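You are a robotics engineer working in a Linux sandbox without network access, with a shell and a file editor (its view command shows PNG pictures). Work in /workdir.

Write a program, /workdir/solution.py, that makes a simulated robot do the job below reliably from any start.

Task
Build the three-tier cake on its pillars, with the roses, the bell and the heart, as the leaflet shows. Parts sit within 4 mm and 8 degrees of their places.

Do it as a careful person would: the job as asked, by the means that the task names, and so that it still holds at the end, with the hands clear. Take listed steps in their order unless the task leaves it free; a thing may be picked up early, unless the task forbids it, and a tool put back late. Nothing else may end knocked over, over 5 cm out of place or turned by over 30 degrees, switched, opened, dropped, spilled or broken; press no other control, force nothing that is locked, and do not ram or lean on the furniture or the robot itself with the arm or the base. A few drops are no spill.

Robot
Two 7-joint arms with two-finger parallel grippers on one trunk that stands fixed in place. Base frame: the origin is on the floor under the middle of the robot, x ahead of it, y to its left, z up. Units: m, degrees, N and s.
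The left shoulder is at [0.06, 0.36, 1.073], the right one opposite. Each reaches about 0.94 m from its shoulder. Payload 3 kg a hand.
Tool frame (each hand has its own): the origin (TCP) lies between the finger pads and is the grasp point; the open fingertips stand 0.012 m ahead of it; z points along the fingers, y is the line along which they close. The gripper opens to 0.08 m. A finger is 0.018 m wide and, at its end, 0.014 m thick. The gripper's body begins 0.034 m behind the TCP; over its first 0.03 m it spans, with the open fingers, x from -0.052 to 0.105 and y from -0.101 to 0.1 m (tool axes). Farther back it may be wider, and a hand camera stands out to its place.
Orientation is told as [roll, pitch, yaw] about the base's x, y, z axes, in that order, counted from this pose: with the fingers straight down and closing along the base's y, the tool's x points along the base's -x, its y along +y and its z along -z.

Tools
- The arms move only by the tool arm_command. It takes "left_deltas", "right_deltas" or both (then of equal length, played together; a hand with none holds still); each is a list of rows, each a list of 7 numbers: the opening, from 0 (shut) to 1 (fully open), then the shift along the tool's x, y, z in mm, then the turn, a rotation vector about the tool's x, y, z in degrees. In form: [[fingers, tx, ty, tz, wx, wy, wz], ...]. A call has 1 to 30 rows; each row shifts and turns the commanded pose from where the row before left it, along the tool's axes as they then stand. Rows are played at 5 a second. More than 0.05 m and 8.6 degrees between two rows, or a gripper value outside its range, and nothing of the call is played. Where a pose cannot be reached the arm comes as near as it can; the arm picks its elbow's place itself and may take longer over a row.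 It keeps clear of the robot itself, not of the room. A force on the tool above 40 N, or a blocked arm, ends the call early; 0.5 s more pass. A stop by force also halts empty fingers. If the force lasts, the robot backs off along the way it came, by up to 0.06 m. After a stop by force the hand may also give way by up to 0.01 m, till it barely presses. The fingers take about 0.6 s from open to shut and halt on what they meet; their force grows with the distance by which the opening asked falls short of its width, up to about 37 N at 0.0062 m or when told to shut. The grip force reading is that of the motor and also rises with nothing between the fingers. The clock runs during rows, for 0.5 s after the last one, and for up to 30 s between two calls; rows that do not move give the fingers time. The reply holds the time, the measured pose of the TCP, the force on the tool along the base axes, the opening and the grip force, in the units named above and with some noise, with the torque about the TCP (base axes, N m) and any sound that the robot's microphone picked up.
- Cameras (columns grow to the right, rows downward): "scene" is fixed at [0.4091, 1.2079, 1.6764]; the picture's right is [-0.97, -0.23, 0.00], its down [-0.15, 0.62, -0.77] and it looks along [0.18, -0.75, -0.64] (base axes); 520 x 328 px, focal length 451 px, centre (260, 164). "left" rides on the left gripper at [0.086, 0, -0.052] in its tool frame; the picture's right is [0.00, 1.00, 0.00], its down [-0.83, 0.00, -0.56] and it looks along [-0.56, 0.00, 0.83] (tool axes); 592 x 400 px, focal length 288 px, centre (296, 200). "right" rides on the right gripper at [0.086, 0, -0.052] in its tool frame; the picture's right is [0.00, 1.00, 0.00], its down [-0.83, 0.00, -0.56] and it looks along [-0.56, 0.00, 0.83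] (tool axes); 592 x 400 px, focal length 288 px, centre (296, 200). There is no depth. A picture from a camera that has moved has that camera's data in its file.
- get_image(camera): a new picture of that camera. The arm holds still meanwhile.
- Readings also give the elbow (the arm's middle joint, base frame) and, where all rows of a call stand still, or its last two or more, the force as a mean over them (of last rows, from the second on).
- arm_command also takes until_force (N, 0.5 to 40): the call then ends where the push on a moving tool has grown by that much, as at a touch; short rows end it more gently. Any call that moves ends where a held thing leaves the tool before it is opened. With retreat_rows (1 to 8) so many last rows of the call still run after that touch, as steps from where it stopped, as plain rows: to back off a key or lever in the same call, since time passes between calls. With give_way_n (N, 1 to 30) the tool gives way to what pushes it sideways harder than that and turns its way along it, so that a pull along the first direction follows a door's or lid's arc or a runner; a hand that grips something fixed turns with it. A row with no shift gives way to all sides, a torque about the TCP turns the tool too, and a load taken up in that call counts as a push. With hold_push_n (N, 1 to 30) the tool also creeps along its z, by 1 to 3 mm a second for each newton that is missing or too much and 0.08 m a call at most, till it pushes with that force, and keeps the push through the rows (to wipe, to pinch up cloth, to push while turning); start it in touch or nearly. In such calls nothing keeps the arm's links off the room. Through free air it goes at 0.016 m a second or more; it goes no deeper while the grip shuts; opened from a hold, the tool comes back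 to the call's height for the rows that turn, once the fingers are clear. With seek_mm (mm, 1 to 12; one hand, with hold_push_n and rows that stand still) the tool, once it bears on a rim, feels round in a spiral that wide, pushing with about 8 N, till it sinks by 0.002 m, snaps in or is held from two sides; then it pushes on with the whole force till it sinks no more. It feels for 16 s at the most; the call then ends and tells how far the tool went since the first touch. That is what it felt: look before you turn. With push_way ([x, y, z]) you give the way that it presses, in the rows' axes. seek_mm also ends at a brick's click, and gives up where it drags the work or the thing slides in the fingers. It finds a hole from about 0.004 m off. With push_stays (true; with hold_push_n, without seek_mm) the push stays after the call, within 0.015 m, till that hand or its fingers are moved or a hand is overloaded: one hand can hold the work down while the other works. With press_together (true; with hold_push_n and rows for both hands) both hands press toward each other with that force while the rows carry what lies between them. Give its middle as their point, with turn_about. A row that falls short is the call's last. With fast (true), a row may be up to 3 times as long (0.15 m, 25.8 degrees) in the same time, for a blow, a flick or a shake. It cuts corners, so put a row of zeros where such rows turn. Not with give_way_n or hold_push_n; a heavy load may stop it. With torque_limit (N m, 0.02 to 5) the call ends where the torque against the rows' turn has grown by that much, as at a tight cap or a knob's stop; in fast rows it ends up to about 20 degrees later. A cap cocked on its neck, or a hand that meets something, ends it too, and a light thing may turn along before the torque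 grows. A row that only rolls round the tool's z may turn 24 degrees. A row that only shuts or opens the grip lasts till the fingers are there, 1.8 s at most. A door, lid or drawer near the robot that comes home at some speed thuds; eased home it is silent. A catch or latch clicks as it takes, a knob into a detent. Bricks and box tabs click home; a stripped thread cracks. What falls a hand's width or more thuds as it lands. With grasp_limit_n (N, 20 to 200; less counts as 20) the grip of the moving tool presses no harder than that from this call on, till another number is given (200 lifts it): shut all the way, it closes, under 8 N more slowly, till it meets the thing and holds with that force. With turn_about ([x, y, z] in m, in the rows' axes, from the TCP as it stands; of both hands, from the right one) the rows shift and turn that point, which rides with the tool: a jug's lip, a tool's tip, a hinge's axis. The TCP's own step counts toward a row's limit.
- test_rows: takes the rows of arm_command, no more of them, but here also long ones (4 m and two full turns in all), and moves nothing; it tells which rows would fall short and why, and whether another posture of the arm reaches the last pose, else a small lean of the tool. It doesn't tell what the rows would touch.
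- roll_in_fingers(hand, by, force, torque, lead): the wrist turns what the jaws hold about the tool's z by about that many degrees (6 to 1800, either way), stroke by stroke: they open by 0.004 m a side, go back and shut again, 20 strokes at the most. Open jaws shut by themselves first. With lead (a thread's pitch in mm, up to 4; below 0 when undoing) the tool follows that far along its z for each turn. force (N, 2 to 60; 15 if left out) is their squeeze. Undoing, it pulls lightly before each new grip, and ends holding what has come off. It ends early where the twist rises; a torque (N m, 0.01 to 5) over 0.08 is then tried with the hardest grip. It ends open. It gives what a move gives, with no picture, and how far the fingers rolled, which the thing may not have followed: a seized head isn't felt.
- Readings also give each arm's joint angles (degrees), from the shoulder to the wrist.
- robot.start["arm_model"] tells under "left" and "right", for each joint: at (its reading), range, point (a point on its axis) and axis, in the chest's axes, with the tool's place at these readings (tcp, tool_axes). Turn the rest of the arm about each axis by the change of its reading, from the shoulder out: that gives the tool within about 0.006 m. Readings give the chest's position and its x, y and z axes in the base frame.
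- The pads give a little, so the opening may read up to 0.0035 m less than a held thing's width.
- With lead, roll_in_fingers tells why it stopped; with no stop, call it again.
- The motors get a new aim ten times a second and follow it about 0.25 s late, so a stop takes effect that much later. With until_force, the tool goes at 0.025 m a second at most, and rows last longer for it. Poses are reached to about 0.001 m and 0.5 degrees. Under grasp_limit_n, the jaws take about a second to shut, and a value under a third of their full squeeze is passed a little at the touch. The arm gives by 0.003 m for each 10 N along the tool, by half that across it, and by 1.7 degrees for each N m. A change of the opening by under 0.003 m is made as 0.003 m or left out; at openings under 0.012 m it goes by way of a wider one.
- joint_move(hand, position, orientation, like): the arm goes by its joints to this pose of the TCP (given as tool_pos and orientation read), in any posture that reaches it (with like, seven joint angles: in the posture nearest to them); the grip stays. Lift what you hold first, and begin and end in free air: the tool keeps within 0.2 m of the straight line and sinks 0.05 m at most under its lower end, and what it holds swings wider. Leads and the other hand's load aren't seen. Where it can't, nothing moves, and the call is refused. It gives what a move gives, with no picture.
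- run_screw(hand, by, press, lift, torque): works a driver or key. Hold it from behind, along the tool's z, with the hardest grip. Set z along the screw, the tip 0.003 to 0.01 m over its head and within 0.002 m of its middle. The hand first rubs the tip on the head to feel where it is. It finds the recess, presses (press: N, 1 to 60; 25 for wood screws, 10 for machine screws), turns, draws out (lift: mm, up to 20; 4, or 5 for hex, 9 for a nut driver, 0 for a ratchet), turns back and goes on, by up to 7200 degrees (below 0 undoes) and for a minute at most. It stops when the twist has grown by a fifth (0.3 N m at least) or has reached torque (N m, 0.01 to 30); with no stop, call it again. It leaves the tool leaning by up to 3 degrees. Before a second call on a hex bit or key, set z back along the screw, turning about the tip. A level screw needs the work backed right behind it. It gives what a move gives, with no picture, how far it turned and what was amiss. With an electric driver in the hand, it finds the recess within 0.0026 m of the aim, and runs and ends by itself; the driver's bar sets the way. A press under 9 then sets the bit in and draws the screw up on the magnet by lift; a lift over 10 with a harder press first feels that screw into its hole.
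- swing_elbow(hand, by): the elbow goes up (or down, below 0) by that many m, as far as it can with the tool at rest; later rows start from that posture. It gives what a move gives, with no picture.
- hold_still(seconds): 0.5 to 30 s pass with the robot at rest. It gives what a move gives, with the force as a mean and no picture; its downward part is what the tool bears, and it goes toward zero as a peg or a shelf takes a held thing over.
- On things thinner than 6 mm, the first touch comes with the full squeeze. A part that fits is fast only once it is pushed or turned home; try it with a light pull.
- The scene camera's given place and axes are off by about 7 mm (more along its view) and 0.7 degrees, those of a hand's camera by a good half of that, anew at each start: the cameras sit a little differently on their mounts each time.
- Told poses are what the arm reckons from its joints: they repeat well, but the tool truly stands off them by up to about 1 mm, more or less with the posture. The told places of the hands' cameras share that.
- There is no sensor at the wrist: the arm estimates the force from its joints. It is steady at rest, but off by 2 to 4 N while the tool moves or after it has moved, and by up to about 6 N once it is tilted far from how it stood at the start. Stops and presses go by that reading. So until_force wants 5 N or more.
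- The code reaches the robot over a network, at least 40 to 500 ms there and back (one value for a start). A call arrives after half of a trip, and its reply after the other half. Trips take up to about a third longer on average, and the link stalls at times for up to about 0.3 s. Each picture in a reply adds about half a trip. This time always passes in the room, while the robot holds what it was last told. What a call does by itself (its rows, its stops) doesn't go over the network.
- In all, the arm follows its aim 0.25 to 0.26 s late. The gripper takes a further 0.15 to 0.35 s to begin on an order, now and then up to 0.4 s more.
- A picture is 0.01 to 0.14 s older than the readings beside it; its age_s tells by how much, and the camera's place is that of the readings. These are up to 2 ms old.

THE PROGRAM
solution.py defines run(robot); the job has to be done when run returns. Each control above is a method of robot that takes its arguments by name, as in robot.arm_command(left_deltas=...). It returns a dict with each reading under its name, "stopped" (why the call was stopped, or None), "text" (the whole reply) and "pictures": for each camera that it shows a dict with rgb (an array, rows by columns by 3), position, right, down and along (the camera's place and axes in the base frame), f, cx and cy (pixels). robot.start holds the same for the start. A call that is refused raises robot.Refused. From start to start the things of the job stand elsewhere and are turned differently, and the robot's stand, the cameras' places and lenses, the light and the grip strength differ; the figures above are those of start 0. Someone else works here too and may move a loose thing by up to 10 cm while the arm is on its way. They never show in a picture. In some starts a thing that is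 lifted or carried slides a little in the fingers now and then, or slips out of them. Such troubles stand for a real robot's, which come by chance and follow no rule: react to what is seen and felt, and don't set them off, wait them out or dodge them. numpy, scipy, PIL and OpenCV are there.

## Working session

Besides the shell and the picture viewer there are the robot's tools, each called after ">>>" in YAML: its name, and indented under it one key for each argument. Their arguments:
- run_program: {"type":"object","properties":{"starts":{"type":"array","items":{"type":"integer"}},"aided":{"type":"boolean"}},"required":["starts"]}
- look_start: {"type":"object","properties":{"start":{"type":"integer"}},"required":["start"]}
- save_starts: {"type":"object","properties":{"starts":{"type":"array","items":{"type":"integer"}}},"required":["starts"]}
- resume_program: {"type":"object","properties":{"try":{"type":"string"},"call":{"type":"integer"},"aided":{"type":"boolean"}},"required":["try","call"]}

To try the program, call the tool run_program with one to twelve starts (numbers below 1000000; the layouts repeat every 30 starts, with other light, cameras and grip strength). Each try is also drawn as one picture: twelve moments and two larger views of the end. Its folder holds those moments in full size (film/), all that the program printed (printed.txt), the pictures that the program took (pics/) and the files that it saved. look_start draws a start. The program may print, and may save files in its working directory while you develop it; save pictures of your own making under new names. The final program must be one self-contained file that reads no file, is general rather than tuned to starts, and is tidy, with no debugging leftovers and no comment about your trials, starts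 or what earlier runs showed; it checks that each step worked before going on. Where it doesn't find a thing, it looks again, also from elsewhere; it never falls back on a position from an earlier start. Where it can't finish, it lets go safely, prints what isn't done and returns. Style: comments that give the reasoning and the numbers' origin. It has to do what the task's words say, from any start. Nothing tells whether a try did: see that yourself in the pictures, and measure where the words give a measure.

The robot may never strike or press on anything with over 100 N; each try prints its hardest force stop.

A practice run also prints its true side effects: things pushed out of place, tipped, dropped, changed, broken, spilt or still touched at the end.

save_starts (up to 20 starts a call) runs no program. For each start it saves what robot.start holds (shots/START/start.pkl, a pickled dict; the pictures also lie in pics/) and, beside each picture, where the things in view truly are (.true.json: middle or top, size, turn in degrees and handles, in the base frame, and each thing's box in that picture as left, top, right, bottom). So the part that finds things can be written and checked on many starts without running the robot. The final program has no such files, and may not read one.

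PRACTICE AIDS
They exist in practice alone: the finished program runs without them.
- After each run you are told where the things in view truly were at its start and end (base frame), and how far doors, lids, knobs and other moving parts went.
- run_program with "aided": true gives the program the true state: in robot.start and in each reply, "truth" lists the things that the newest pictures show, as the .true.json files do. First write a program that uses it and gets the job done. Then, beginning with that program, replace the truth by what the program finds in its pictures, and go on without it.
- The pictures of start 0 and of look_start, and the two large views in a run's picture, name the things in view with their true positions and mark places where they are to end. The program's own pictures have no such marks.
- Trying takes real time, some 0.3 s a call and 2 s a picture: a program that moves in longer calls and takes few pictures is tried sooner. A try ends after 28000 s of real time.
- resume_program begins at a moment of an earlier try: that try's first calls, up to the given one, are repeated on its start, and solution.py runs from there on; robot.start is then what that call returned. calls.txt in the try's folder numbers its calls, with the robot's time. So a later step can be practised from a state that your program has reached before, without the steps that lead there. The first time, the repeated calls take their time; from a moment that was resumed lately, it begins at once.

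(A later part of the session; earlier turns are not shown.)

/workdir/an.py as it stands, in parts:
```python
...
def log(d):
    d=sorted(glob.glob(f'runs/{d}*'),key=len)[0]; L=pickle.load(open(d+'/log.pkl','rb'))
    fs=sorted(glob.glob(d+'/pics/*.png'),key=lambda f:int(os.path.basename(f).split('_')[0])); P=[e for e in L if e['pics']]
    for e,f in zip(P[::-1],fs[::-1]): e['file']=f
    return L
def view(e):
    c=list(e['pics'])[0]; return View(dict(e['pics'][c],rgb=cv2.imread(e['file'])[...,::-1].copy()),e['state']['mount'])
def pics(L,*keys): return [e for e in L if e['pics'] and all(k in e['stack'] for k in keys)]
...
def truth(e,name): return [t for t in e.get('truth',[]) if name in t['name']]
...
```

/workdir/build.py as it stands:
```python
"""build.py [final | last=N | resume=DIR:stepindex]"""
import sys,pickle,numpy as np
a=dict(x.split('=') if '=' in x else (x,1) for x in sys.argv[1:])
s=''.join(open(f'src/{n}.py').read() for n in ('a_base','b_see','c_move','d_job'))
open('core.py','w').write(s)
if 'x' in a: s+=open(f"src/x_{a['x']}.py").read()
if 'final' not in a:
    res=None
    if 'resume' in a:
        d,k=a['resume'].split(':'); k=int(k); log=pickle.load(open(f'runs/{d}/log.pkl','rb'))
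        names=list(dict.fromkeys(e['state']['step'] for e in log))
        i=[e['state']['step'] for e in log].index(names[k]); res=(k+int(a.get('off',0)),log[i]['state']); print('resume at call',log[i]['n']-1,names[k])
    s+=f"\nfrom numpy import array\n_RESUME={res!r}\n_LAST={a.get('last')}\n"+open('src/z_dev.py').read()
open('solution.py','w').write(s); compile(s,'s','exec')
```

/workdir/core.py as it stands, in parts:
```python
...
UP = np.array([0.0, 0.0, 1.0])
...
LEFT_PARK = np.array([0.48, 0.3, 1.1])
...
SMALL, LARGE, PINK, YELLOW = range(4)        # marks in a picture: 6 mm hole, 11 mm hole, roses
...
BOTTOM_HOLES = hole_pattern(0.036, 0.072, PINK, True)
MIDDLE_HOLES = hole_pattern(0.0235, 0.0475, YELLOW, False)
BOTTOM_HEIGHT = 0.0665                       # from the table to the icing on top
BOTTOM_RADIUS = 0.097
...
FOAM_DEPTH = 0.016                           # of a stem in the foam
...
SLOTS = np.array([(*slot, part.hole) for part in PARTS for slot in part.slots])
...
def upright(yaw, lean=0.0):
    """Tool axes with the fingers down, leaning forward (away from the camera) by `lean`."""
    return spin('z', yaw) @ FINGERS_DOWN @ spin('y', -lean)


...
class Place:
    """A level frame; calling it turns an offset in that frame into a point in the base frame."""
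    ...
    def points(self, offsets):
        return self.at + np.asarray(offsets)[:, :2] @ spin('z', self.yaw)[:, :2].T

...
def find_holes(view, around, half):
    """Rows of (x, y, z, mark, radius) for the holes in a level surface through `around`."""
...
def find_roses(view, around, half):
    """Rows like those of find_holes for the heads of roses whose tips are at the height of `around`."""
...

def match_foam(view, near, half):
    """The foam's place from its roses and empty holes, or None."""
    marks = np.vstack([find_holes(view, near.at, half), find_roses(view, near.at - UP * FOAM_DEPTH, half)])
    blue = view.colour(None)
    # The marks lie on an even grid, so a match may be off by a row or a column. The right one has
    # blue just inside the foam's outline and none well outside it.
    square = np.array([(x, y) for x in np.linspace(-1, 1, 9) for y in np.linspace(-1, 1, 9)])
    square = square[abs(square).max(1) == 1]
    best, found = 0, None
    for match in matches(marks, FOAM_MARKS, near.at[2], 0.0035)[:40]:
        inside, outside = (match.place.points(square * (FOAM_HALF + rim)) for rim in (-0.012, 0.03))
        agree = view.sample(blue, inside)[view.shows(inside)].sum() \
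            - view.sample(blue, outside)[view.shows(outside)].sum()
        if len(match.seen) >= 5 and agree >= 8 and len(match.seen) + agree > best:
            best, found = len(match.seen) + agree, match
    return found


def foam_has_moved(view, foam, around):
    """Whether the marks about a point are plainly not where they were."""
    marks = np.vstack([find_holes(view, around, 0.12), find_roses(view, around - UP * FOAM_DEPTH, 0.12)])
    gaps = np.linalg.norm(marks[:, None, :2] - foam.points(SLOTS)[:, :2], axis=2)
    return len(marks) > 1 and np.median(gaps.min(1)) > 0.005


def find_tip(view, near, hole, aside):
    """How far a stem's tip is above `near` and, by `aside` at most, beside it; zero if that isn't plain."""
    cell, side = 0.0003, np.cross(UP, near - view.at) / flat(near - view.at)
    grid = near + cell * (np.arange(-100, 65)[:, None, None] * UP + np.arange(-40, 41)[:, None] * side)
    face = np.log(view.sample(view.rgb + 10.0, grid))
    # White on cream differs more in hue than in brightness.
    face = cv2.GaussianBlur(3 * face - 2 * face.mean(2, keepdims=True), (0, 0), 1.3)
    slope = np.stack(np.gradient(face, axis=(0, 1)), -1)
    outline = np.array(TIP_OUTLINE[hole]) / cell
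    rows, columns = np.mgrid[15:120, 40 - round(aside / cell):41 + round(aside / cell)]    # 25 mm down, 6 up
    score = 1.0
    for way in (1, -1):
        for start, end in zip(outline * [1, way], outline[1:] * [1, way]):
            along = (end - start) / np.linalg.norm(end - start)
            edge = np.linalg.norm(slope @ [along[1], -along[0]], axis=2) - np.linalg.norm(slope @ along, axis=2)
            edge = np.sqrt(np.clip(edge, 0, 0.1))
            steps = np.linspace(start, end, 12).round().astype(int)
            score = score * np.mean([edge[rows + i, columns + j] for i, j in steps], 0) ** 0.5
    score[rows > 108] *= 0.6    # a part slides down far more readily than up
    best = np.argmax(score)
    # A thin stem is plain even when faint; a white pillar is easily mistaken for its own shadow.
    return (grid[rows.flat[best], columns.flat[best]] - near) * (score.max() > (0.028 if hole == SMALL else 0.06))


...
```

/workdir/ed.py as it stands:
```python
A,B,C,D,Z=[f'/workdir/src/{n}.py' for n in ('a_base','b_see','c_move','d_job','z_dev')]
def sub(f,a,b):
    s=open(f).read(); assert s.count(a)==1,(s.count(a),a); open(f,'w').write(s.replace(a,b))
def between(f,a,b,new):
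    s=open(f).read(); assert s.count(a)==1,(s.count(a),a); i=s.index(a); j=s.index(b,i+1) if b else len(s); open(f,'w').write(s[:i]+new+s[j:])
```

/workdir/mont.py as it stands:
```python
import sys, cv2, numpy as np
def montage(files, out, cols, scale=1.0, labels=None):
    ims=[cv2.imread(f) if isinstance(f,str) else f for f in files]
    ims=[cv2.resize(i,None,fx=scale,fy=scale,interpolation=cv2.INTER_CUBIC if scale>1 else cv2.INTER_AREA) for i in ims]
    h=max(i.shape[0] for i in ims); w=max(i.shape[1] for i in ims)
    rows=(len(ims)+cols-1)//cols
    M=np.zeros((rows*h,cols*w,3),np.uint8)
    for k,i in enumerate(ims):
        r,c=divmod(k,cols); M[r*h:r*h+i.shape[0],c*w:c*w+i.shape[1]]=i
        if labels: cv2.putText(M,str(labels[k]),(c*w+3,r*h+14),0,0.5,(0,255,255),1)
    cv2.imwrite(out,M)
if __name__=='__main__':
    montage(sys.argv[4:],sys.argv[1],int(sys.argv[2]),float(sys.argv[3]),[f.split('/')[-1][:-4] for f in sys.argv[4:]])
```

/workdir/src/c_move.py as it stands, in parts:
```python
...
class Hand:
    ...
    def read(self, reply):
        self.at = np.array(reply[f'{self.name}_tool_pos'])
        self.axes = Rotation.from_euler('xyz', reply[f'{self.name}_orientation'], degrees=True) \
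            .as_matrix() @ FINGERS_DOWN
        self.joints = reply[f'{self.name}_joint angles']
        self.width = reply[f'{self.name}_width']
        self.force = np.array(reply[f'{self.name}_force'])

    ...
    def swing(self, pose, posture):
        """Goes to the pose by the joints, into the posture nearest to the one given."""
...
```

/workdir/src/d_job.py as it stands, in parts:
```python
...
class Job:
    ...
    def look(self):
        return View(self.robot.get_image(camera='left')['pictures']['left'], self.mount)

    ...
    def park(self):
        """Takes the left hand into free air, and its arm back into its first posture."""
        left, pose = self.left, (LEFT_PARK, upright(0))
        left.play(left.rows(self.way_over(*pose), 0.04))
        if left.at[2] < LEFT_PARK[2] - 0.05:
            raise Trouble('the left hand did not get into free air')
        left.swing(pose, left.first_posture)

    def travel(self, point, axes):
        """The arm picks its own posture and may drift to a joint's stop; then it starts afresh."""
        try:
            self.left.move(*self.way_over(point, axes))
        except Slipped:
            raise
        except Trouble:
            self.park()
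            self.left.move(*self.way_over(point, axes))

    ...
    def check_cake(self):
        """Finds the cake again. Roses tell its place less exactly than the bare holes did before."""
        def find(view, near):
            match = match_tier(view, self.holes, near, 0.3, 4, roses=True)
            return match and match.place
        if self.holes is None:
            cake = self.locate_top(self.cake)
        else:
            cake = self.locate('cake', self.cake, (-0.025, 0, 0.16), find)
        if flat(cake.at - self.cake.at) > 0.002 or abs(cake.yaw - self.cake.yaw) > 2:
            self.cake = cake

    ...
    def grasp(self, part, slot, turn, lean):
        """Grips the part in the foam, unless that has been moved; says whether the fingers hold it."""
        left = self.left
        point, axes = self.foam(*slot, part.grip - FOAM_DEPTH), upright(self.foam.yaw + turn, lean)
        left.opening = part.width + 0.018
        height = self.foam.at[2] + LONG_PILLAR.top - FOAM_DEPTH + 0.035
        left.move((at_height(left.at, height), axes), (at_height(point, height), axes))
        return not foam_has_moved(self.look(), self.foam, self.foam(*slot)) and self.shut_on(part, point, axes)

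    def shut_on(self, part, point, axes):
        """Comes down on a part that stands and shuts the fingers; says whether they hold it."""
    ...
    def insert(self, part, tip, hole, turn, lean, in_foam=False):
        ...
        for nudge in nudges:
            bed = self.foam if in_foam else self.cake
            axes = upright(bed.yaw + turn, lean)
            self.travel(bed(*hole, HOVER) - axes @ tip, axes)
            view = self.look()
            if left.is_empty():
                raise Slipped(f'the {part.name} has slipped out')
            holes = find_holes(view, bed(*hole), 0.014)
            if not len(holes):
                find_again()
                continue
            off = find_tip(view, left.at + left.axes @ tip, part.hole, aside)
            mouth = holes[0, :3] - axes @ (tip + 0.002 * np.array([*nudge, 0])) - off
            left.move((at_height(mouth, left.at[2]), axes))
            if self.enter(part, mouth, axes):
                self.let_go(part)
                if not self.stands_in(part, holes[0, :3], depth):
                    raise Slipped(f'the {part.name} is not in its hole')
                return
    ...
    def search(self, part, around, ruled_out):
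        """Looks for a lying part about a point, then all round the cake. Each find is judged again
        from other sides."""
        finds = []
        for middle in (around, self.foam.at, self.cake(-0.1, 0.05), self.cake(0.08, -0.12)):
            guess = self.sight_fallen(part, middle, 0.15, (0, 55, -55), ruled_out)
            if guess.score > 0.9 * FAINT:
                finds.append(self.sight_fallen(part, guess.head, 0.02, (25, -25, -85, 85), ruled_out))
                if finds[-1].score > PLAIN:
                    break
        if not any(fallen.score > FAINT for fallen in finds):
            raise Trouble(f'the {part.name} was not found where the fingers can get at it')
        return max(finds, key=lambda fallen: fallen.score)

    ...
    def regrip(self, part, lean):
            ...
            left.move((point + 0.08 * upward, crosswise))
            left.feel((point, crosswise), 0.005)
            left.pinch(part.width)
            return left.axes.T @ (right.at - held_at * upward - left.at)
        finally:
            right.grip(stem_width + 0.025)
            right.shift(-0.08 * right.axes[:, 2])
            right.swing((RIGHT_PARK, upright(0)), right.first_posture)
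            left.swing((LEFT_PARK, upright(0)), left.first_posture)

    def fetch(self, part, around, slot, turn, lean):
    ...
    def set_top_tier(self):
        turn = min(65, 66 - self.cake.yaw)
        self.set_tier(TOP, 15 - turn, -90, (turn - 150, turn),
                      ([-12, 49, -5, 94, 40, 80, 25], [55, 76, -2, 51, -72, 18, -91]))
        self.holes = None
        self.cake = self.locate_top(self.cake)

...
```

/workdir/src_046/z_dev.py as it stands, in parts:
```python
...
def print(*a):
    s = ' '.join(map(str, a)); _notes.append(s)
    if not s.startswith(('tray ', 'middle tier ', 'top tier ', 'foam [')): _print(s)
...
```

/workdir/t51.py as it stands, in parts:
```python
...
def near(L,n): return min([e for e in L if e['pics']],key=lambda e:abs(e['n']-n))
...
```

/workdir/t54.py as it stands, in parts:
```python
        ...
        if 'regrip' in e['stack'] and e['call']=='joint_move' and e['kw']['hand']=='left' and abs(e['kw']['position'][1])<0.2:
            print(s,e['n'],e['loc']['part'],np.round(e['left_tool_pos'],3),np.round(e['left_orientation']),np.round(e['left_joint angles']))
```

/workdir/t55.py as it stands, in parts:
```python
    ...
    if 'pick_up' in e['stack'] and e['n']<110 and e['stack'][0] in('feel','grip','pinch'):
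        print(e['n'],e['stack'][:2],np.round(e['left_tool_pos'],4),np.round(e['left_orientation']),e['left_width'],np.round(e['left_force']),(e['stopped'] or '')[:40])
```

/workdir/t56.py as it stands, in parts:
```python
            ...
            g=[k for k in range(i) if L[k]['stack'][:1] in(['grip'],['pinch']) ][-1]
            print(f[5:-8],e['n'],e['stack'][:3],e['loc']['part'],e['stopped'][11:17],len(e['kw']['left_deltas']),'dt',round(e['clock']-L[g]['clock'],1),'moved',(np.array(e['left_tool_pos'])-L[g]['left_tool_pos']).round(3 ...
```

>>> run_program:
  starts: [10,12,14,16,19,20]
  aided: true

```text
start 10: the program ran to its end; ended at 1466 s after 813 calls; force stops 0; side effects: none; picture: runs/048_start10/film.png
truly, at the start (base frame, m): bottom cake tier middle [0.734, 0.204, 0.773], turned -77.0 degrees; middle cake tier middle [0.672, 0.56, 0.794], turned -93.0 degrees; top cake tier middle [0.802, 0.453, 0.792], turned -93.0 degrees; large sugar rose middle [0.62, -0.045, 0.766], turned -90.0 degrees; small sugar rose middle [0.677, -0.045, 0.764], turned -90.0 degrees; short pillar middle [0.793, -0.045, 0.78], turned -90.0 degrees; long pillar middle [0.853, -0.046, 0.789], turned -90.0 degrees; large sugar rose middle [0.619, -0.107, 0.766], turned -90.0 degrees; small sugar rose middle [0.676, -0.107, 0.764], turned -90.0 degrees; short pillar middle [0.792, -0.107, 0.78], turned -90.0 degrees; long pillar middle [0.852, -0.108, 0.789], turned -90.0 degrees; large sugar rose middle [0.619, -0.169, 0.766], turned -90.0 degrees; small sugar rose middle [0.676, -0.169, 0.764], turned -90.0 degrees; short pillar middle [0.792, -0.169, 0.78], turned -90.0 degrees; long pillar middle [0.852, -0.17, 0.789], turned -90.0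 degrees; large sugar rose middle [0.618, -0.231, 0.766], turned -90.0 degrees
truly, at the end (base frame, m): bottom cake tier middle [0.734, 0.204, 0.773], turned -77.0 degrees; middle cake tier middle [0.734, 0.204, 0.868], turned -78.0 degrees; top cake tier middle [0.736, 0.204, 0.949], turned -78.0 degrees; long pillar middle [0.761, 0.247, 0.802], turned -70.0 degrees; large sugar rose middle [0.718, 0.274, 0.806], turned -78.0 degrees; small sugar rose middle [0.725, 0.251, 0.893], turned -83.0 degrees; short pillar middle [0.707, 0.222, 0.895], turned -79.0 degrees; long pillar middle [0.691, 0.231, 0.802], turned -76.0 degrees; large sugar rose middle [0.664, 0.188, 0.806], turned -77.0 degrees; small sugar rose middle [0.688, 0.194, 0.893], turned -78.0 degrees; short pillar middle [0.753, 0.232, 0.895], turned -78.0 degrees; heart topper middle [0.736, 0.203, 0.982], turned -78.0 degrees; tier tray middle [0.58, 0.452, 0.754], turned -128.0 degrees; cake leaflet middle [0.999, -0.084, 0.873], turned -90.0 degrees
It is looked for: DROP large rose.
  123 ['regrip', 'fetch'] large rose stopped in row 1 (left hand): the held thing left the tool; the comman [ 2. -0. -1.]
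It is looked for: the large rose has slipped out.
It is looked for: DROP long pillar.
It is looked for: DROP long pillar.
It is looked for: DROP short pillar.
The cake is built.
calls 813

start 12: the program ran to its end; ended at 1039 s after 560 calls; force stops 0; side effects: tc long1 on the floor; picture: runs/048_start12/film.png
truly, at the start (base frame, m): bottom cake tier middle [0.726, 0.225, 0.773], turned -86.0 degrees; middle cake tier middle [0.646, 0.594, 0.794], turned -87.0 degrees; top cake tier middle [0.786, 0.502, 0.792], turned -87.0 degrees; large sugar rose middle [0.606, 0.021, 0.766], turned -89.0 degrees; small sugar rose middle [0.663, 0.023, 0.764], turned -89.0 degrees; short pillar middle [0.779, 0.024, 0.78], turned -89.0 degrees; long pillar middle [0.839, 0.025, 0.789], turned -89.0 degrees; large sugar rose middle [0.607, -0.041, 0.766], turned -89.0 degrees; small sugar rose middle [0.664, -0.039, 0.764], turned -89.0 degrees; short pillar middle [0.78, -0.038, 0.78], turned -89.0 degrees; long pillar middle [0.84, -0.037, 0.789], turned -89.0 degrees; large sugar rose middle [0.608, -0.103, 0.766], turned -89.0 degrees; small sugar rose middle [0.665, -0.101, 0.764], turned -89.0 degrees; short pillar middle [0.781, -0.1, 0.78], turned -89.0 degrees; long pillar middle [0.841, -0.099, 0.789], turned -89.0 degrees; large sugar rose middle [0.609, -0.165, 0.766], turned -89.0 degrees
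truly, at the end (base frame, m): bottom cake tier middle [0.726, 0.225, 0.773], turned -86.0 degrees; middle cake tier middle [0.646, 0.594, 0.794], turned -87.0 degrees; top cake tier middle [0.786, 0.502, 0.792], turned -87.0 degrees; large sugar rose middle [0.798, 0.23, 0.806], turned -86.0 degrees; small sugar rose middle [0.555, 0.051, 0.764], turned -89.0 degrees; short pillar middle [0.672, 0.052, 0.78], turned -89.0 degrees; long pillar middle [0.76, 0.264, 0.802], turned -86.0 degrees; large sugar rose middle [0.722, 0.297, 0.806], turned -86.0 degrees; small sugar rose middle [0.556, -0.011, 0.764], turned -89.0 degrees; short pillar middle [0.673, -0.01, 0.78], turned -89.0 degrees; long pillar middle [0.494, 0.204, 0.01], turned 91.0 degrees; large sugar rose middle [0.731, 0.154, 0.806], turned -86.0 degrees; small sugar rose middle [0.557, -0.074, 0.764], turned -89.0 degrees; short pillar middle [0.674, -0.072, 0.78], turned -89.0 degrees; long pillar middle [0.734, -0.071, 0.789], turned -89.0 degrees; large sugar rose middle [0.655, 0.221, 0.806], turned 94.0 degrees
It is looked for: DROP bell.
It is looked for: DROP large rose.
It is looked for: DROP long pillar.
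FAILED the left arm did not swing to [0.48 0.3  1.1 ]
Stopped: the left arm did not swing to [0.48 0.3  1.1 ]. Not done: the long pillars, the middle tier, the small roses, the short pillars, the top tier, the heart
calls 560

start 14: the program ran to its end; ended at 2195 s after 1195 calls; force stops 0; side effects: none; picture: runs/048_start14/film.png
truly, at the start (base frame, m): bottom cake tier middle [0.748, 0.233, 0.773], turned -92.0 degrees; middle cake tier middle [0.712, 0.589, 0.794], turned -83.0 degrees; top cake tier middle [0.859, 0.508, 0.792], turned -83.0 degrees; large sugar rose middle [0.615, 0.029, 0.766], turned -91.0 degrees; small sugar rose middle [0.672, 0.029, 0.764], turned -91.0 degrees; short pillar middle [0.788, 0.027, 0.78], turned -91.0 degrees; long pillar middle [0.848, 0.025, 0.789], turned -91.0 degrees; large sugar rose middle [0.614, -0.033, 0.766], turned -91.0 degrees; small sugar rose middle [0.671, -0.033, 0.764], turned -91.0 degrees; short pillar middle [0.787, -0.035, 0.78], turned -91.0 degrees; long pillar middle [0.847, -0.036, 0.789], turned -91.0 degrees; large sugar rose middle [0.612, -0.095, 0.766], turned -91.0 degrees; small sugar rose middle [0.67, -0.095, 0.764], turned -91.0 degrees; short pillar middle [0.786, -0.097, 0.78], turned -91.0 degrees; long pillar middle [0.846, -0.098, 0.789], turned -91.0 degrees; large sugar rose middle [0.611, -0.156, 0.766], turned -91.0 degrees
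truly, at the end (base frame, m): bottom cake tier middle [0.748, 0.233, 0.773], turned -92.0 degrees; middle cake tier middle [0.747, 0.231, 0.868], turned -92.0 degrees; top cake tier middle [0.748, 0.23, 0.949], turned -90.0 degrees; large sugar rose middle [0.819, 0.23, 0.806], turned -1.0 degrees; large sugar rose middle [0.749, 0.304, 0.806], turned -92.0 degrees; small sugar rose middle [0.749, 0.278, 0.893], turned -79.0 degrees; short pillar middle [0.725, 0.254, 0.895], turned -93.0 degrees; long pillar middle [0.713, 0.269, 0.802], turned -93.0 degrees; large sugar rose middle [0.676, 0.235, 0.806], turned -92.0 degrees; small sugar rose middle [0.699, 0.232, 0.893], turned -93.0 degrees; heart topper middle [0.748, 0.23, 0.982], turned -95.0 degrees; tier tray middle [0.58, 0.451, 0.754], turned -140.0 degrees; decoration board middle [0.621, -0.038, 0.75], turned -92.0 degrees; cake leaflet middle [1.09, 0.066, 0.873], turned -75.0 degrees
It is looked for: DROP bell.
The bell has slipped at the lift and is taken again.
It is looked for: DROP large rose.
It is looked for: DROP large rose.
  627 ['_pick', 'fetch'] large rose stopped in row 8 (left hand): the held thing left the tool; the comman [ 0. -1. -1.]
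It is looked for: DROP long pillar.
It is looked for: DROP short pillar.
The cake is built.
calls 1195

start 16: the program ran to its end; ended at 1081 s after 559 calls; force stops 0; side effects: none; picture: runs/048_start16/film.png
truly, at the start (base frame, m): bottom cake tier middle [0.742, 0.186, 0.773], turned -83.0 degrees; middle cake tier middle [0.685, 0.586, 0.794], turned -80.0 degrees; top cake tier middle [0.836, 0.512, 0.792], turned -80.0 degrees; large sugar rose middle [0.609, -0.046, 0.766], turned -88.0 degrees; small sugar rose middle [0.666, -0.044, 0.764], turned -88.0 degrees; short pillar middle [0.782, -0.041, 0.78], turned -88.0 degrees; long pillar middle [0.842, -0.039, 0.789], turned -88.0 degrees; large sugar rose middle [0.611, -0.108, 0.766], turned -88.0 degrees; small sugar rose middle [0.668, -0.106, 0.764], turned -88.0 degrees; short pillar middle [0.784, -0.103, 0.78], turned -88.0 degrees; long pillar middle [0.844, -0.101, 0.789], turned -88.0 degrees; large sugar rose middle [0.613, -0.17, 0.766], turned -88.0 degrees; small sugar rose middle [0.67, -0.168, 0.764], turned -88.0 degrees; short pillar middle [0.786, -0.164, 0.78], turned -88.0 degrees; long pillar middle [0.846, -0.163, 0.789], turned -88.0 degrees; large sugar rose middle [0.615, -0.232, 0.766], turned -88.0 degrees
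truly, at the end (base frame, m): bottom cake tier middle [0.841, 0.195, 0.773], turned -81.0 degrees; middle cake tier middle [0.685, 0.586, 0.794], turned -80.0 degrees; top cake tier middle [0.836, 0.512, 0.792], turned -80.0 degrees; large sugar rose middle [0.911, 0.206, 0.806], turned -171.0 degrees; small sugar rose middle [0.519, -0.009, 0.764], turned -88.0 degrees; short pillar middle [0.636, -0.004, 0.78], turned -88.0 degrees; long pillar middle [0.87, 0.236, 0.802], turned -81.0 degrees; large sugar rose middle [0.83, 0.266, 0.806], turned -80.0 degrees; small sugar rose middle [0.522, -0.071, 0.764], turned -88.0 degrees; short pillar middle [0.638, -0.066, 0.78], turned -88.0 degrees; long pillar middle [0.886, 0.208, 0.817], turned -9.0 degrees; large sugar rose middle [0.851, 0.124, 0.806], turned 158.0 degrees; small sugar rose middle [0.524, -0.133, 0.764], turned -88.0 degrees; short pillar middle [0.641, -0.128, 0.78], turned -88.0 degrees; long pillar middle [0.7, -0.126, 0.789], turned -88.0 degrees; large sugar rose middle [0.77, 0.184, 0.806], turned -82.0 degrees
It is looked for: DROP bell.
It is looked for: DROP large rose.
It is looked for: DROP large rose.
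It is looked for: DROP long pillar.
FAILED the left hand did not get into free air
Stopped: the left hand did not get into free air. Not done: the long pillars, the middle tier, the small roses, the short pillars, the top tier, the heart
calls 559

start 19: the program ran to its end; ended at 2100 s after 1095 calls; force stops 0; side effects: none; picture: runs/048_start19/film.png
truly, at the start (base frame, m): bottom cake tier middle [0.745, 0.204, 0.773], turned -76.0 degrees; middle cake tier middle [0.664, 0.59, 0.794], turned -80.0 degrees; top cake tier middle [0.815, 0.515, 0.792], turned -80.0 degrees; large sugar rose middle [0.601, -0.017, 0.766], turned -92.0 degrees; small sugar rose middle [0.659, -0.019, 0.764], turned -92.0 degrees; short pillar middle [0.775, -0.022, 0.78], turned -92.0 degrees; long pillar middle [0.834, -0.024, 0.789], turned -92.0 degrees; large sugar rose middle [0.599, -0.079, 0.766], turned -92.0 degrees; small sugar rose middle [0.657, -0.081, 0.764], turned -92.0 degrees; short pillar middle [0.772, -0.084, 0.78], turned -92.0 degrees; long pillar middle [0.832, -0.086, 0.789], turned -92.0 degrees; large sugar rose middle [0.597, -0.141, 0.766], turned -92.0 degrees; small sugar rose middle [0.654, -0.142, 0.764], turned -92.0 degrees; short pillar middle [0.77, -0.146, 0.78], turned -92.0 degrees; long pillar middle [0.83, -0.148, 0.789], turned -92.0 degrees; large sugar rose middle [0.595, -0.203, 0.766], turned -92.0 degrees
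truly, at the end (base frame, m): bottom cake tier middle [0.745, 0.204, 0.773], turned -76.0 degrees; middle cake tier middle [0.744, 0.205, 0.868], turned -76.0 degrees; top cake tier middle [0.68, 0.405, 0.792], turned -56.0 degrees; small sugar rose middle [0.79, 0.216, 0.893], turned -77.0 degrees; short pillar middle [0.651, 0.014, 0.78], turned -93.0 degrees; large sugar rose middle [0.728, 0.274, 0.806], turned 22.0 degrees; small sugar rose middle [0.733, 0.251, 0.893], turned -76.0 degrees; short pillar middle [0.65, -0.048, 0.78], turned -91.0 degrees; large sugar rose middle [0.762, 0.134, 0.806], turned 164.0 degrees; small sugar rose middle [0.755, 0.158, 0.893], turned -77.0 degrees; short pillar middle [0.648, -0.11, 0.78], turned -91.0 degrees; long pillar middle [0.701, 0.23, 0.802], turned -78.0 degrees; large sugar rose middle [0.675, 0.187, 0.806], turned -77.0 degrees; small sugar rose middle [0.697, 0.194, 0.893], turned -76.0 degrees; short pillar middle [0.741, 0.071, 0.748], turned -100.0 degrees; long pillar middle [0.718, 0.16, 0.802], turned -76.0 degrees
It is looked for: DROP bell.
It is looked for: DROP large rose.
It is looked for: DROP large rose.
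It is looked for: DROP long pillar.
It is looked for: DROP short pillar.
FAILED the short pillar could not be fetched
Stopped: the short pillar could not be fetched. Not done: the short pillars, the top tier, the heart
calls 1095

start 20: the program ran to its end; ended at 352 s after 196 calls; force stops 0; side effects: none; picture: runs/048_start20/film.png
truly, at the start (base frame, m): bottom cake tier middle [0.747, 0.235, 0.773], turned -92.0 degrees; middle cake tier middle [0.661, 0.569, 0.794], turned -86.0 degrees; top cake tier middle [0.802, 0.477, 0.792], turned -86.0 degrees; large sugar rose middle [0.582, -0.005, 0.766], turned -91.0 degrees; small sugar rose middle [0.639, -0.005, 0.764], turned -91.0 degrees; short pillar middle [0.755, -0.007, 0.78], turned -91.0 degrees; long pillar middle [0.815, -0.008, 0.789], turned -91.0 degrees; large sugar rose middle [0.581, -0.067, 0.766], turned -91.0 degrees; small sugar rose middle [0.638, -0.067, 0.764], turned -91.0 degrees; short pillar middle [0.754, -0.069, 0.78], turned -91.0 degrees; long pillar middle [0.814, -0.07, 0.789], turned -91.0 degrees; large sugar rose middle [0.58, -0.129, 0.766], turned -91.0 degrees; small sugar rose middle [0.637, -0.129, 0.764], turned -91.0 degrees; short pillar middle [0.753, -0.131, 0.78], turned -91.0 degrees; long pillar middle [0.813, -0.132, 0.789], turned -91.0 degrees; large sugar rose middle [0.579, -0.191, 0.766], turned -91.0 degrees
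truly, at the end (base frame, m): bottom cake tier middle [0.747, 0.235, 0.773], turned -92.0 degrees; middle cake tier middle [0.661, 0.569, 0.794], turned -86.0 degrees; top cake tier middle [0.802, 0.478, 0.792], turned -86.0 degrees; large sugar rose middle [0.819, 0.233, 0.806], turned -92.0 degrees; small sugar rose middle [0.536, 0.023, 0.764], turned -90.0 degrees; short pillar middle [0.651, 0.024, 0.78], turned -90.0 degrees; long pillar middle [0.791, 0.399, 0.769], turned 119.0 degrees; large sugar rose middle [0.749, 0.307, 0.806], turned -93.0 degrees; small sugar rose middle [0.536, -0.038, 0.764], turned -90.0 degrees; short pillar middle [0.652, -0.039, 0.78], turned -90.0 degrees; long pillar middle [0.711, -0.038, 0.79], turned -90.0 degrees; large sugar rose middle [0.744, 0.162, 0.806], turned -92.0 degrees; small sugar rose middle [0.535, -0.1, 0.764], turned -90.0 degrees; short pillar middle [0.652, -0.101, 0.78], turned -90.0 degrees; long pillar middle [0.71, -0.1, 0.79], turned -90.0 degrees; large sugar rose middle [0.675, 0.237, 0.806], turned -92.0 degrees
It is looked for: DROP long pillar.
FAILED the long pillar was not found where the fingers can get at it
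Stopped: the long pillar was not found where the fingers can get at it. Not done: the long pillars, the middle tier, the small roses, the short pillars, the top tier, the heart
calls 196
```

```bash
cd /workdir && cat > t59.py <<'E'
from an import *
L=log('048_start16'); last=None
for i,e in enumerate(L):
    t=truth(e,'bottom cake')
    if t and (last is None or np.linalg.norm(np.subtract(t[0]['centre'],last))>0.002):
        last=t[0]['centre']; print('MOVED',e['n'],last); k=i
for e in L[k-6:k+3]+L[-8:]:
    print(e['n'],e['call'][:5],e['stack'][:4],e.get('left_tool_pos'),np.round(e.get('left_orientation',0)),np.round(e.get('left_joint angles',0)),np.round(e.get('left_force',0)),(e.get('stopped') or '')[:60],[t['centre'] for t in truth(e,'bottom cake')])
E
python3 t59.py | cut -c1-260
```

```text
MOVED 1 [0.742, 0.186, 0.773]
MOVED 45 [0.802, 0.192, 0.773]
MOVED 46 [0.816, 0.193, 0.773]
MOVED 47 [0.841, 0.195, 0.773]
41 arm_c ['grip', 'pinch', 'shut_on', 'grasp'] [0.5781, -0.0374, 0.7859] [0. 0. 2.] [ 13.  46.  27. 101. -30.  41.  58.] [1. 0. 1.]  [[0.742, 0.186, 0.773]]
42 arm_c ['take', 'set_part', '_set', 'g'] [0.5779, -0.0376, 0.8366] [0. 0. 2.] [ 10.  41.  30. 102. -28.  45.  57.] [ 0. -0. -1.]  [[0.742, 0.186, 0.773]]
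43 get_i ['look', 'take', 'set_part', '_set'] None 0 0 0  [[0.742, 0.186, 0.773]]
44 arm_c ['_dropping', 'set_part', '_set', 'g'] [0.6718, 0.0914, 0.9234] [ 0. -0.  5.] [ -3.  34.  31.  98. -21.  54.  42.] [ 1. -0. -0.]  [[0.742, 0.186, 0.773]]
45 arm_c ['move', 'travel', 'has_fallen_in', 'set_part'] [0.7422, 0.1857, 0.8632] [-0.  0.  7.] [ -6.  45.  26.  88. -22.  52.  34.] [ 1. -0.  0.]  [[0.802, 0.192, 0.773]]
46 get_i ['look', 'stands_in', 'has_fallen_in', 'set_part'] None 0 0 0  [[0.816, 0.193, 0.773]]
47 arm_c ['move', 'travel', 'has_fallen_in', 'set_part'] [0.7424, 0.186, 0.8632] [ 0. -0.  7.] [ -6.  44.  25.  89. -23.  52.  34.] [ 1. -0. -1.]  [[0.841, 0.195, 0.773]]
48 arm_c ['move', 'shut_on', 'has_fallen_in', 'set_part'] [0.742, 0.1865, 0.853] [ 0. -0.  7.] [ -6.  45.  25.  89. -23.  51.  34.] [ 2. -0. -0.]  [[0.841, 0.195, 0.773]]
49 arm_c ['feel', 'shut_on', 'has_fallen_in', 'set_part'] [0.743, 0.1861, 0.8254] [ 0. -0.  7.] [ -5.  48.  24.  88. -24.  49.  35.] [2. 0. 1.]  [[0.841, 0.195, 0.773]]
552 arm_c ['move', 'travel', 'sight_fallen', '_sight'] [0.8306, 0.2773, 0.9196] [  0.   0. -85.] [ -8.  55.  24.  60. -21.  69. -71.] [ 1. -1. -1.]  [[0.841, 0.195, 0.773]]
553 get_i ['look', 'sight_fallen', '_sight', 'search'] None 0 0 0  [[0.841, 0.195, 0.773]]
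554 arm_c ['move', 'travel', 'sight_fallen', '_sight'] [0.8197, 0.206, 0.9214] [ 0.  0. 86.] [12. 52. -1. 60.  1. 67. 96.] [ 0. -1.  1.]  [[0.841, 0.195, 0.773]]
555 get_i ['look', 'sight_fallen', '_sight', 'search'] None 0 0 0  [[0.841, 0.195, 0.773]]
556 arm_c ['move', 'travel', 'pick_up', '_pick'] [0.8493, 0.1959, 0.8791] [  2.   1. -39.] [  9.  74.  11.  28. -13.  79. -24.] [-0. -1.  0.]  [[0.841, 0.195, 0.773]]
557 arm_c ['move', 'travel', 'pick_up', '_pick'] [0.8495, 0.1963, 0.8776] [  2.   1. -39.] [ 10.  76.  11.  23. -13.  81. -24.] [-0. -1.  0.]  [[0.841, 0.195, 0.773]]
558 arm_c ['park', 'travel', 'pick_up', '_pick'] [0.848, 0.1963, 0.9147] [  2.   1. -39.] [ 10.  71.   9.  28. -11.  82. -24.] [ 1. -2.  1.]  [[0.841, 0.195, 0.773]]
559 arm_c ['park', 'give_up'] [0.8461, 0.1972, 0.9385] [  2.   1. -39.] [ 10.  71.   9.  25. -11.  85. -25.] [ 2. -2. -0.]  [[0.841, 0.195, 0.773]]
```

View /workdir/runs/048_start16/film.png

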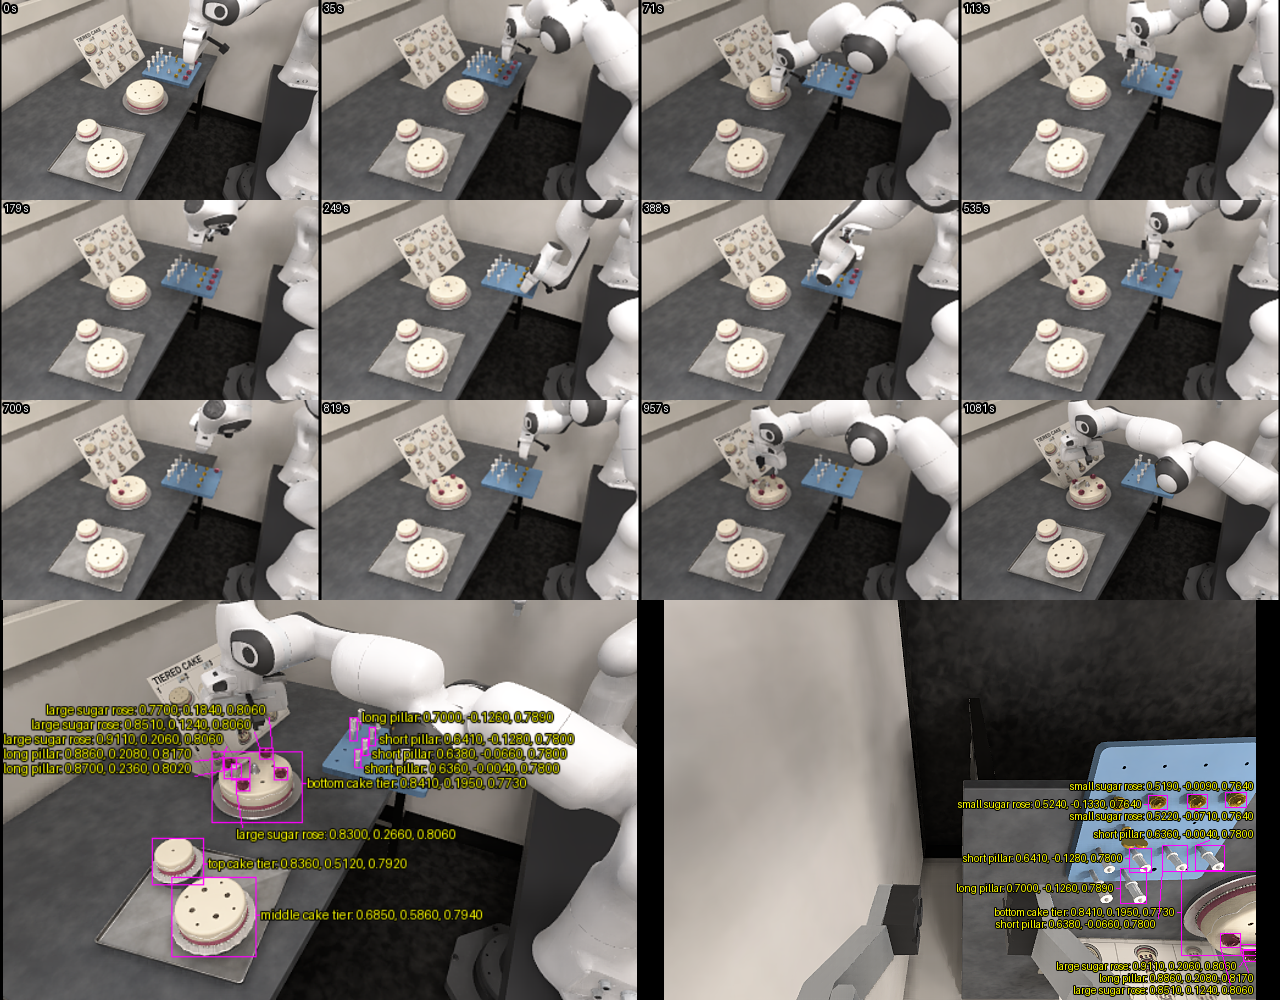

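```bash
cd /workdir && cat > t60.py <<'E'
from an import *
L=log('048_start12')
for e in L[-22:]:
    t=[t for t in truth(e,'long pillar') if t['tilt']>10 or t['centre'][2]>0.85]
    print(e['n'],e['call'][:5],e['stack'][:3],e.get('left_tool_pos'),np.round(e.get('left_orientation',0)),np.round(e.get('left_joint angles',0)),e.get('left_width'),e.get('right_width'),(e.get('stopped') or '')[:40],t and t[0]['centre'])
E
python3 t60.py | cut -c1-220; tail -n 32 runs/048_start19/notes.txt | grep -v "sight 0.15" | cut -c1-70; tail -n 8 runs/048_start12/notes.txt | cut -c1-70
```

```text
536 joint ['swing', 'regrip', 'fetch'] [0.5202, -0.0291, 1.0179] [-164.   89.  -74.] [-43.  44.  74. 128.  89.  43.  27.] 0.0187 0.0303  [0.52, -0.034, 1.039]
537 arm_c ['grip', 'regrip', 'fetch'] [0.5203, -0.0295, 1.0179] [-164.   89.  -75.] [-43.  44.  74. 128.  89.  43.  27.] 0.0187 0.0352  [0.52, -0.034, 1.039]
538 arm_c ['feel', 'regrip', 'fetch'] [0.5203, -0.0294, 1.0179] [-164.   89.  -74.] [-43.  44.  74. 128.  89.  43.  27.] 0.0187 0.0352  [0.52, -0.034, 1.039]
539 arm_c ['grip', 'pinch', 'regrip'] [0.5204, -0.0294, 1.0179] [-161.   89.  -71.] [-43.  44.  74. 128.  89.  43.  27.] 0.0187 0.0097  [0.52, -0.034, 1.039]
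540 arm_c ['grip', 'regrip', 'fetch'] [0.5203, -0.0294, 1.0179] [-161.   89.  -71.] [-43.  44.  74. 128.  89.  43.  27.] 0.0347 0.0095  [0.52, -0.034, 1.039]
541 arm_c ['move', 'shift', 'regrip'] [0.5196, 0.0506, 1.017] [-160.   89.  -70.] [-56.  39.  76. 135.  83.  51.  31.] 0.0347 0.0095  [0.52, -0.034, 1.039]
542 arm_c ['move', 'regrip', 'fetch'] [0.5202, 0.051, 1.0169] [-161.   89.  -71.] [-56.  39.  75. 135.  82.  51.  31.] 0.0347 0.0095  [0.52, -0.024, 1.061]
543 arm_c ['move', 'regrip', 'fetch'] [0.5214, 0.0648, 1.1279] [-50.   0.   0.] [-91.  22. 119. 132.  40.  42.  -1.] 0.0377 0.0095  [0.52, -0.023, 1.061]
544 arm_c ['feel', 'regrip', 'fetch'] [0.5194, 0.0008, 1.0757] [-50.   0.   0.] [-70.   7. 102. 129.  60.  41. -13.] 0.0377 0.0095  [0.52, -0.024, 1.061]
545 arm_c ['grip', 'pinch', 'regrip'] [0.5195, 0.0009, 1.0762] [-50.   0.   0.] [-71.   7. 103. 129.  60.  40. -13.] 0.0199 0.0095  [0.52, -0.023, 1.059]
546 arm_c ['grip', 'regrip', 'fetch'] [0.5194, 0.0012, 1.0757] [-50.   0.   0.] [-71.   7. 103. 129.  60.  41. -13.] 0.0194 0.0347  [0.52, -0.02, 1.057]
547 arm_c ['move', 'shift', 'regrip'] [0.5193, 0.0014, 1.0757] [-50.   0.   0.] [-71.   7. 103. 129.  60.  41. -13.] 0.0194 0.0347  [0.52, -0.02, 1.057]
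548 joint ['swing', 'regrip', 'fetch'] [0.5192, 0.0011, 1.0757] [-50.   0.   0.] [-71.   7. 103. 129.  60.  41. -13.] 0.0194 0.0347  [0.52, -0.021, 1.057]
550 arm_c ['move', 'shift', 'swing'] [0.4891, 0.0012, 1.1061] [-50.   0.   0.] [-83.  19. 119. 134.  46.  34.  -1.] 0.0194 0.0347  [0.49, -0.021, 1.087]
552 arm_c ['move', 'shift', 'swing'] [0.4593, 0.001, 1.1359] [-50.   0.   0.] [-90.  25. 129. 138.  38.  32.   8.] 0.0194 0.0347  [0.46, -0.021, 1.117]
554 arm_c ['move', 'shift', 'swing'] [0.4292, 0.0011, 1.1652] [-50.   0.   0.] [-97.  30. 138. 140.  33.  33.  16.] 0.0194 0.0347  [0.43, -0.021, 1.147]
555 arm_c ['move', 'travel', 'give_up'] [0.5619, 0.1654, 0.8407] [-0. -0. -0.] [-119.  -27.  142.  128.   30.   34.    0.] 0.0194 0.0347  []
556 arm_c ['feel', 'give_up'] [0.5615, 0.1658, 0.8144] [-0. -0. -0.] [-121.  -30.  144.  128.   34.   32.   -2.] 0.0194 0.0347 stopped in row 15 (left hand): the force []
557 arm_c ['feel', 'give_up'] [0.5617, 0.1655, 0.8144] [-0. -0. -0.] [-121.  -30.  144.  128.   34.   32.   -2.] 0.0194 0.0347 stopped in row 2 (left hand): the force  []
558 arm_c ['grip', 'give_up'] [0.5617, 0.1655, 0.8144] [-0. -0. -0.] [-121.  -30.  144.  128.   34.   32.   -2.] 0.0313 0.0347  []
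559 arm_c ['park', 'give_up'] [0.4814, 0.299, 1.0999] [-0.  0. -0.] [-119.   34.  134.  137.  -25.   70.   29.] 0.0313 0.0347  [0.494, 0.204, 0.01]
560 joint ['swing', 'park', 'give_up'] [0.4799, 0.2999, 1.0997] [ 0.  0. -0.] [ -9. -24.  16. 138.   7.  65.   2.] 0.0313 0.0347  [0.494, 0.204, 0.01]
   sight 0.02 0.43 [0.702 0.078 0.761] tilt 77
   sight 0.02 0.45 [0.627 0.272 0.757] tilt 68
   sight 0.02 0.39 [0.719 0.132 0.862] tilt 68
   sight 0.02 0.44 [0.723 0.335 0.757] tilt 71
   sight 0.02 0.43 [0.706 0.077 0.761] tilt 77
   sight 0.02 0.42 [0.643 0.284 0.745] tilt 97
   sight 0.02 0.37 [0.728 0.132 0.857] tilt 82
   sight 0.02 0.40 [0.643 0.283 0.744] tilt 99
   sight 0.02 0.45 [0.708 0.08  0.755] tilt 88
   sight 0.02 0.44 [0.703 0.326 0.75 ] tilt 92
   sight 0.02 0.37 [0.728 0.132 0.859] tilt 78
   sight 0.02 0.41 [0.668 0.212 0.86 ] tilt 79
   sight 0.02 0.36 [0.718 0.071 0.751] tilt 88
   sight 0.02 0.42 [0.644 0.284 0.745] tilt 98
   sight 0.02 0.35 [0.726 0.121 0.868] tilt 77
FAILED the short pillar could not be fetched
Stopped: the short pillar could not be fetched. Not done: the short pi
   sight 0.15 0.54 [0.717 0.092 0.765] tilt 97
   sight 0.02 0.55 [0.717 0.092 0.767] tilt 95
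  pick w0.0087/0.01 False [-0.9  0.3 -0.3] True
   sight 0.15 0.57 [0.567 0.152 0.752] tilt 90
   sight 0.02 0.58 [0.566 0.151 0.753] tilt 89
  pick w0.0187/0.0196 True [ 1. -0.  0.] True
FAILED the left arm did not swing to [0.48 0.3  1.1 ]
Stopped: the left arm did not swing to [0.48 0.3  1.1 ]. Not done: the
```

```bash
cd /workdir && cat > t61.py <<'E'
from an import *
import sys,core; sys.modules['solution']=core
from collections import Counter
c=Counter(); rng=np.random.default_rng(0); miss=Counter()
for s in range(72,84):
    L=log(f'043_start{s}')
    for e in pics(L,'insert'):
        if e['stack'][1]!='insert': continue
        cake=Place(*e['state']['cake']); n=e['loc']['part']
        if n=='heart': continue
        pat=BOTTOM_HOLES if cake.at[2]<0.85 else MIDDLE_HOLES; v=view(e)
        H=find_holes(v,cake.at,np.abs(pat[:,:2]).max()+0.01)
        H=H[np.linalg.norm(H[:,:2]-cake.at[:2],axis=1)<np.abs(pat[:,:2]).max()+0.01]
        g=np.linalg.norm(H[:,None,:2]-cake.points(pat)[:,:2],axis=2).min(1) if len(H) else np.zeros(1)
        c[n,len(H),int((g>0.005).sum())]+=1
print(sorted(c.items()))
E
python3 t61.py
```

```text
[(('bell', 8, 0), 12), (('large rose', 3, 0), 12), (('large rose', 5, 0), 12), (('large rose', 6, 0), 15), (('large rose', 7, 0), 9), (('long pillar', 1, 0), 12), (('long pillar', 2, 0), 11), (('long pillar', 3, 0), 12), (('long pillar', 3, 1), 1), (('long pillar', 4, 0), 12), (('short pillar', 1, 0), 11), (('short pillar', 2, 0), 11), (('short pillar', 3, 0), 11), (('short pillar', 4, 0), 11), (('small rose', 3, 0), 11), (('small rose', 6, 0), 11), (('small rose', 7, 0), 23)]
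```

```bash
cd /workdir && cat > e51.py <<'E'
from ed import *
between(B,'def foam_has_moved(','def find_tip','''def have_moved(marks, places):
    """Whether the marks that are seen are plainly not at any of the places where they were."""
    gaps = np.linalg.norm(marks[:, None, :2] - places[:, :2], axis=2)
    return len(marks) > 1 and np.median(gaps.min(1)) > 0.005


''')
sub(B,'''def match_foam(view, near, half):
    """The foam's place from its roses and empty holes, or None."""
    marks = np.vstack([find_holes(view, near.at, half), find_roses(view, near.at - UP * FOAM_DEPTH, half)])
''','''def foam_marks(view, around, half):
    return np.vstack([find_holes(view, around, half), find_roses(view, around - UP * FOAM_DEPTH, half)])


def match_foam(view, near, half):
    """The foam's place from its roses and empty holes, or None."""
    marks = foam_marks(view, near.at, half)
''')
sub(D,'''        return not foam_has_moved(self.look(), self.foam, self.foam(*slot)) and self.shut_on(part, point, axes)
''','''        marks = foam_marks(self.look(), self.foam(*slot), 0.12)
        return not have_moved(marks, self.foam.points(SLOTS)) and self.shut_on(part, point, axes)
''')
sub(A,'''BOTTOM_HEIGHT = ''','''TOP_HOLES = np.array([(0, 0, SMALL)])
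BOTTOM_HEIGHT = ''')
sub(D,'if self.holes is None:','if self.holes is TOP_HOLES:')
sub(D,'self.holes = None','self.holes = TOP_HOLES')
sub(D,'''        depth, aside, find_again = (FOAM_DEPTH, 0.006, self.locate_foam) if in_foam else \\
            (part.depth, 0.0012, self.check_cake)
''','''        pattern, depth, aside, find_again = (SLOTS, FOAM_DEPTH, 0.006, self.locate_foam) if in_foam else \\
            (self.holes, part.depth, 0.0012, self.check_cake)
''')
sub(D,'''            if not len(holes):
                find_again()
''','''            if not len(holes) or have_moved(find_holes(view, bed.at, pattern[:, 0].max() + 0.01), bed.points(pattern)):
                find_again()
''')
sub(D,'''            left.swing((LEFT_PARK, upright(0)), left.first_posture)
''','''            self.park()
''')
sub(D,'''        finds = []
        for middle in''','''        finds = []
        with suppress(Trouble):    # the part may hide the cake's marks
            self.check_cake()
        for middle in''')
E
python3 e51.py && python3 build.py && cat > t61.py <<'E'
from an import *
import sys,core; sys.modules['solution']=core
from collections import Counter
c=Counter()
for d in [f'043_start{s}' for s in range(72,84)]+[f'048_start{s}' for s in (10,12,14,16,19)]:
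    L=log(d)
    for e in pics(L,'insert'):
        if e['stack'][1]!='insert': continue
        foam='fetch' in e['stack']
        bed=Place(*e['state']['foam' if foam else 'cake']); n=e['loc']['part']
        pat=SLOTS if foam else BOTTOM_HOLES if bed.at[2]<0.85 else MIDDLE_HOLES if bed.at[2]<0.93 else TOP_HOLES; v=view(e)
        m=have_moved(find_holes(v,bed.at,pat[:,0].max()+0.01),bed.points(pat)); c[foam,bool(m)]+=1
        if m: print(d,e['n'],n)
print(sorted(c.items()))
E
python3 t61.py
```

```text
048_start16 116 bell
[((False, False), 271), ((False, True), 1), ((True, False), 17)]
```

```bash
cd /workdir && python3 - <<'E'
s=open('build.py').read()
s=s.replace("import sys,pickle,numpy as np\n","import sys,pickle,numpy as np\n",1)
open('build.py','w').write(s)
E
python3 build.py resume=048_start16:4
```

```text
resume at call 409 the long pillars
```

>>> resume_program:
  try: "048_start16"
  call: 409
  aided: true

```text
start 16: the program ran to its end; ended at 1380 s after 335 calls; force stops 0; side effects: none; picture: runs/049_start16/film.png
truly, at the start (base frame, m): bottom cake tier middle [0.742, 0.186, 0.773], turned -83.0 degrees; middle cake tier middle [0.685, 0.586, 0.794], turned -80.0 degrees; top cake tier middle [0.836, 0.512, 0.792], turned -80.0 degrees; large sugar rose middle [0.609, -0.046, 0.766], turned -88.0 degrees; small sugar rose middle [0.666, -0.044, 0.764], turned -88.0 degrees; short pillar middle [0.782, -0.041, 0.78], turned -88.0 degrees; long pillar middle [0.842, -0.039, 0.789], turned -88.0 degrees; large sugar rose middle [0.611, -0.108, 0.766], turned -88.0 degrees; small sugar rose middle [0.668, -0.106, 0.764], turned -88.0 degrees; short pillar middle [0.784, -0.103, 0.78], turned -88.0 degrees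; long pillar middle [0.844, -0.101, 0.789], turned -88.0 degrees; large sugar rose middle [0.613, -0.17, 0.766], turned -88.0 degrees; small sugar rose middle [0.67, -0.168, 0.764], turned -88.0 degrees; short pillar middle [0.786, -0.164, 0.78], turned -88.0 degrees; long pillar middle [0.846, -0.163, 0.789], turned -88.0 degrees; large sugar rose middle [0.615, -0.232, 0.766], turned -88.0 degrees
truly, at the end (base frame, m): bottom cake tier middle [0.841, 0.195, 0.773], turned -81.0 degrees; middle cake tier middle [0.841, 0.196, 0.868], turned -81.0 degrees; top cake tier middle [0.678, 0.328, 0.792], turned -56.0 degrees; large sugar rose middle [0.911, 0.206, 0.806], turned -171.0 degrees; short pillar middle [0.634, -0.006, 0.78], turned -88.0 degrees; long pillar middle [0.87, 0.236, 0.802], turned -81.0 degrees; large sugar rose middle [0.83, 0.266, 0.806], turned -80.0 degrees; small sugar rose middle [0.833, 0.243, 0.893], turned -81.0 degrees; short pillar middle [0.638, -0.066, 0.78], turned -88.0 degrees; long pillar middle [0.881, 0.165, 0.802], turned -81.0 degrees; large sugar rose middle [0.851, 0.124, 0.806], turned 158.0 degrees; small sugar rose middle [0.849, 0.149, 0.893], turned -81.0 degrees; short pillar middle [0.641, -0.128, 0.78], turned -88.0 degrees; long pillar middle [0.799, 0.225, 0.802], turned -82.0 degrees; large sugar rose middle [0.77, 0.184, 0.806], turned -82.0 degrees; small sugar rose middle [0.794, 0.188, 0.893], turned -82.0 degrees
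It goes back for a new grip: the left hand did not get into free air.
It goes back for a new grip: the left hand did not get into free air.
It goes back for a new grip: the left hand did not get into free air.
It goes back for a new grip: the left hand did not get into free air.
It goes back for a new grip: the left hand did not get into free air.
Stopped: the short pillar could not be set. Not done: the short pillars, the top tier, the heart, putting the tray back, putting the foam back, taking the hand away
calls 335
```

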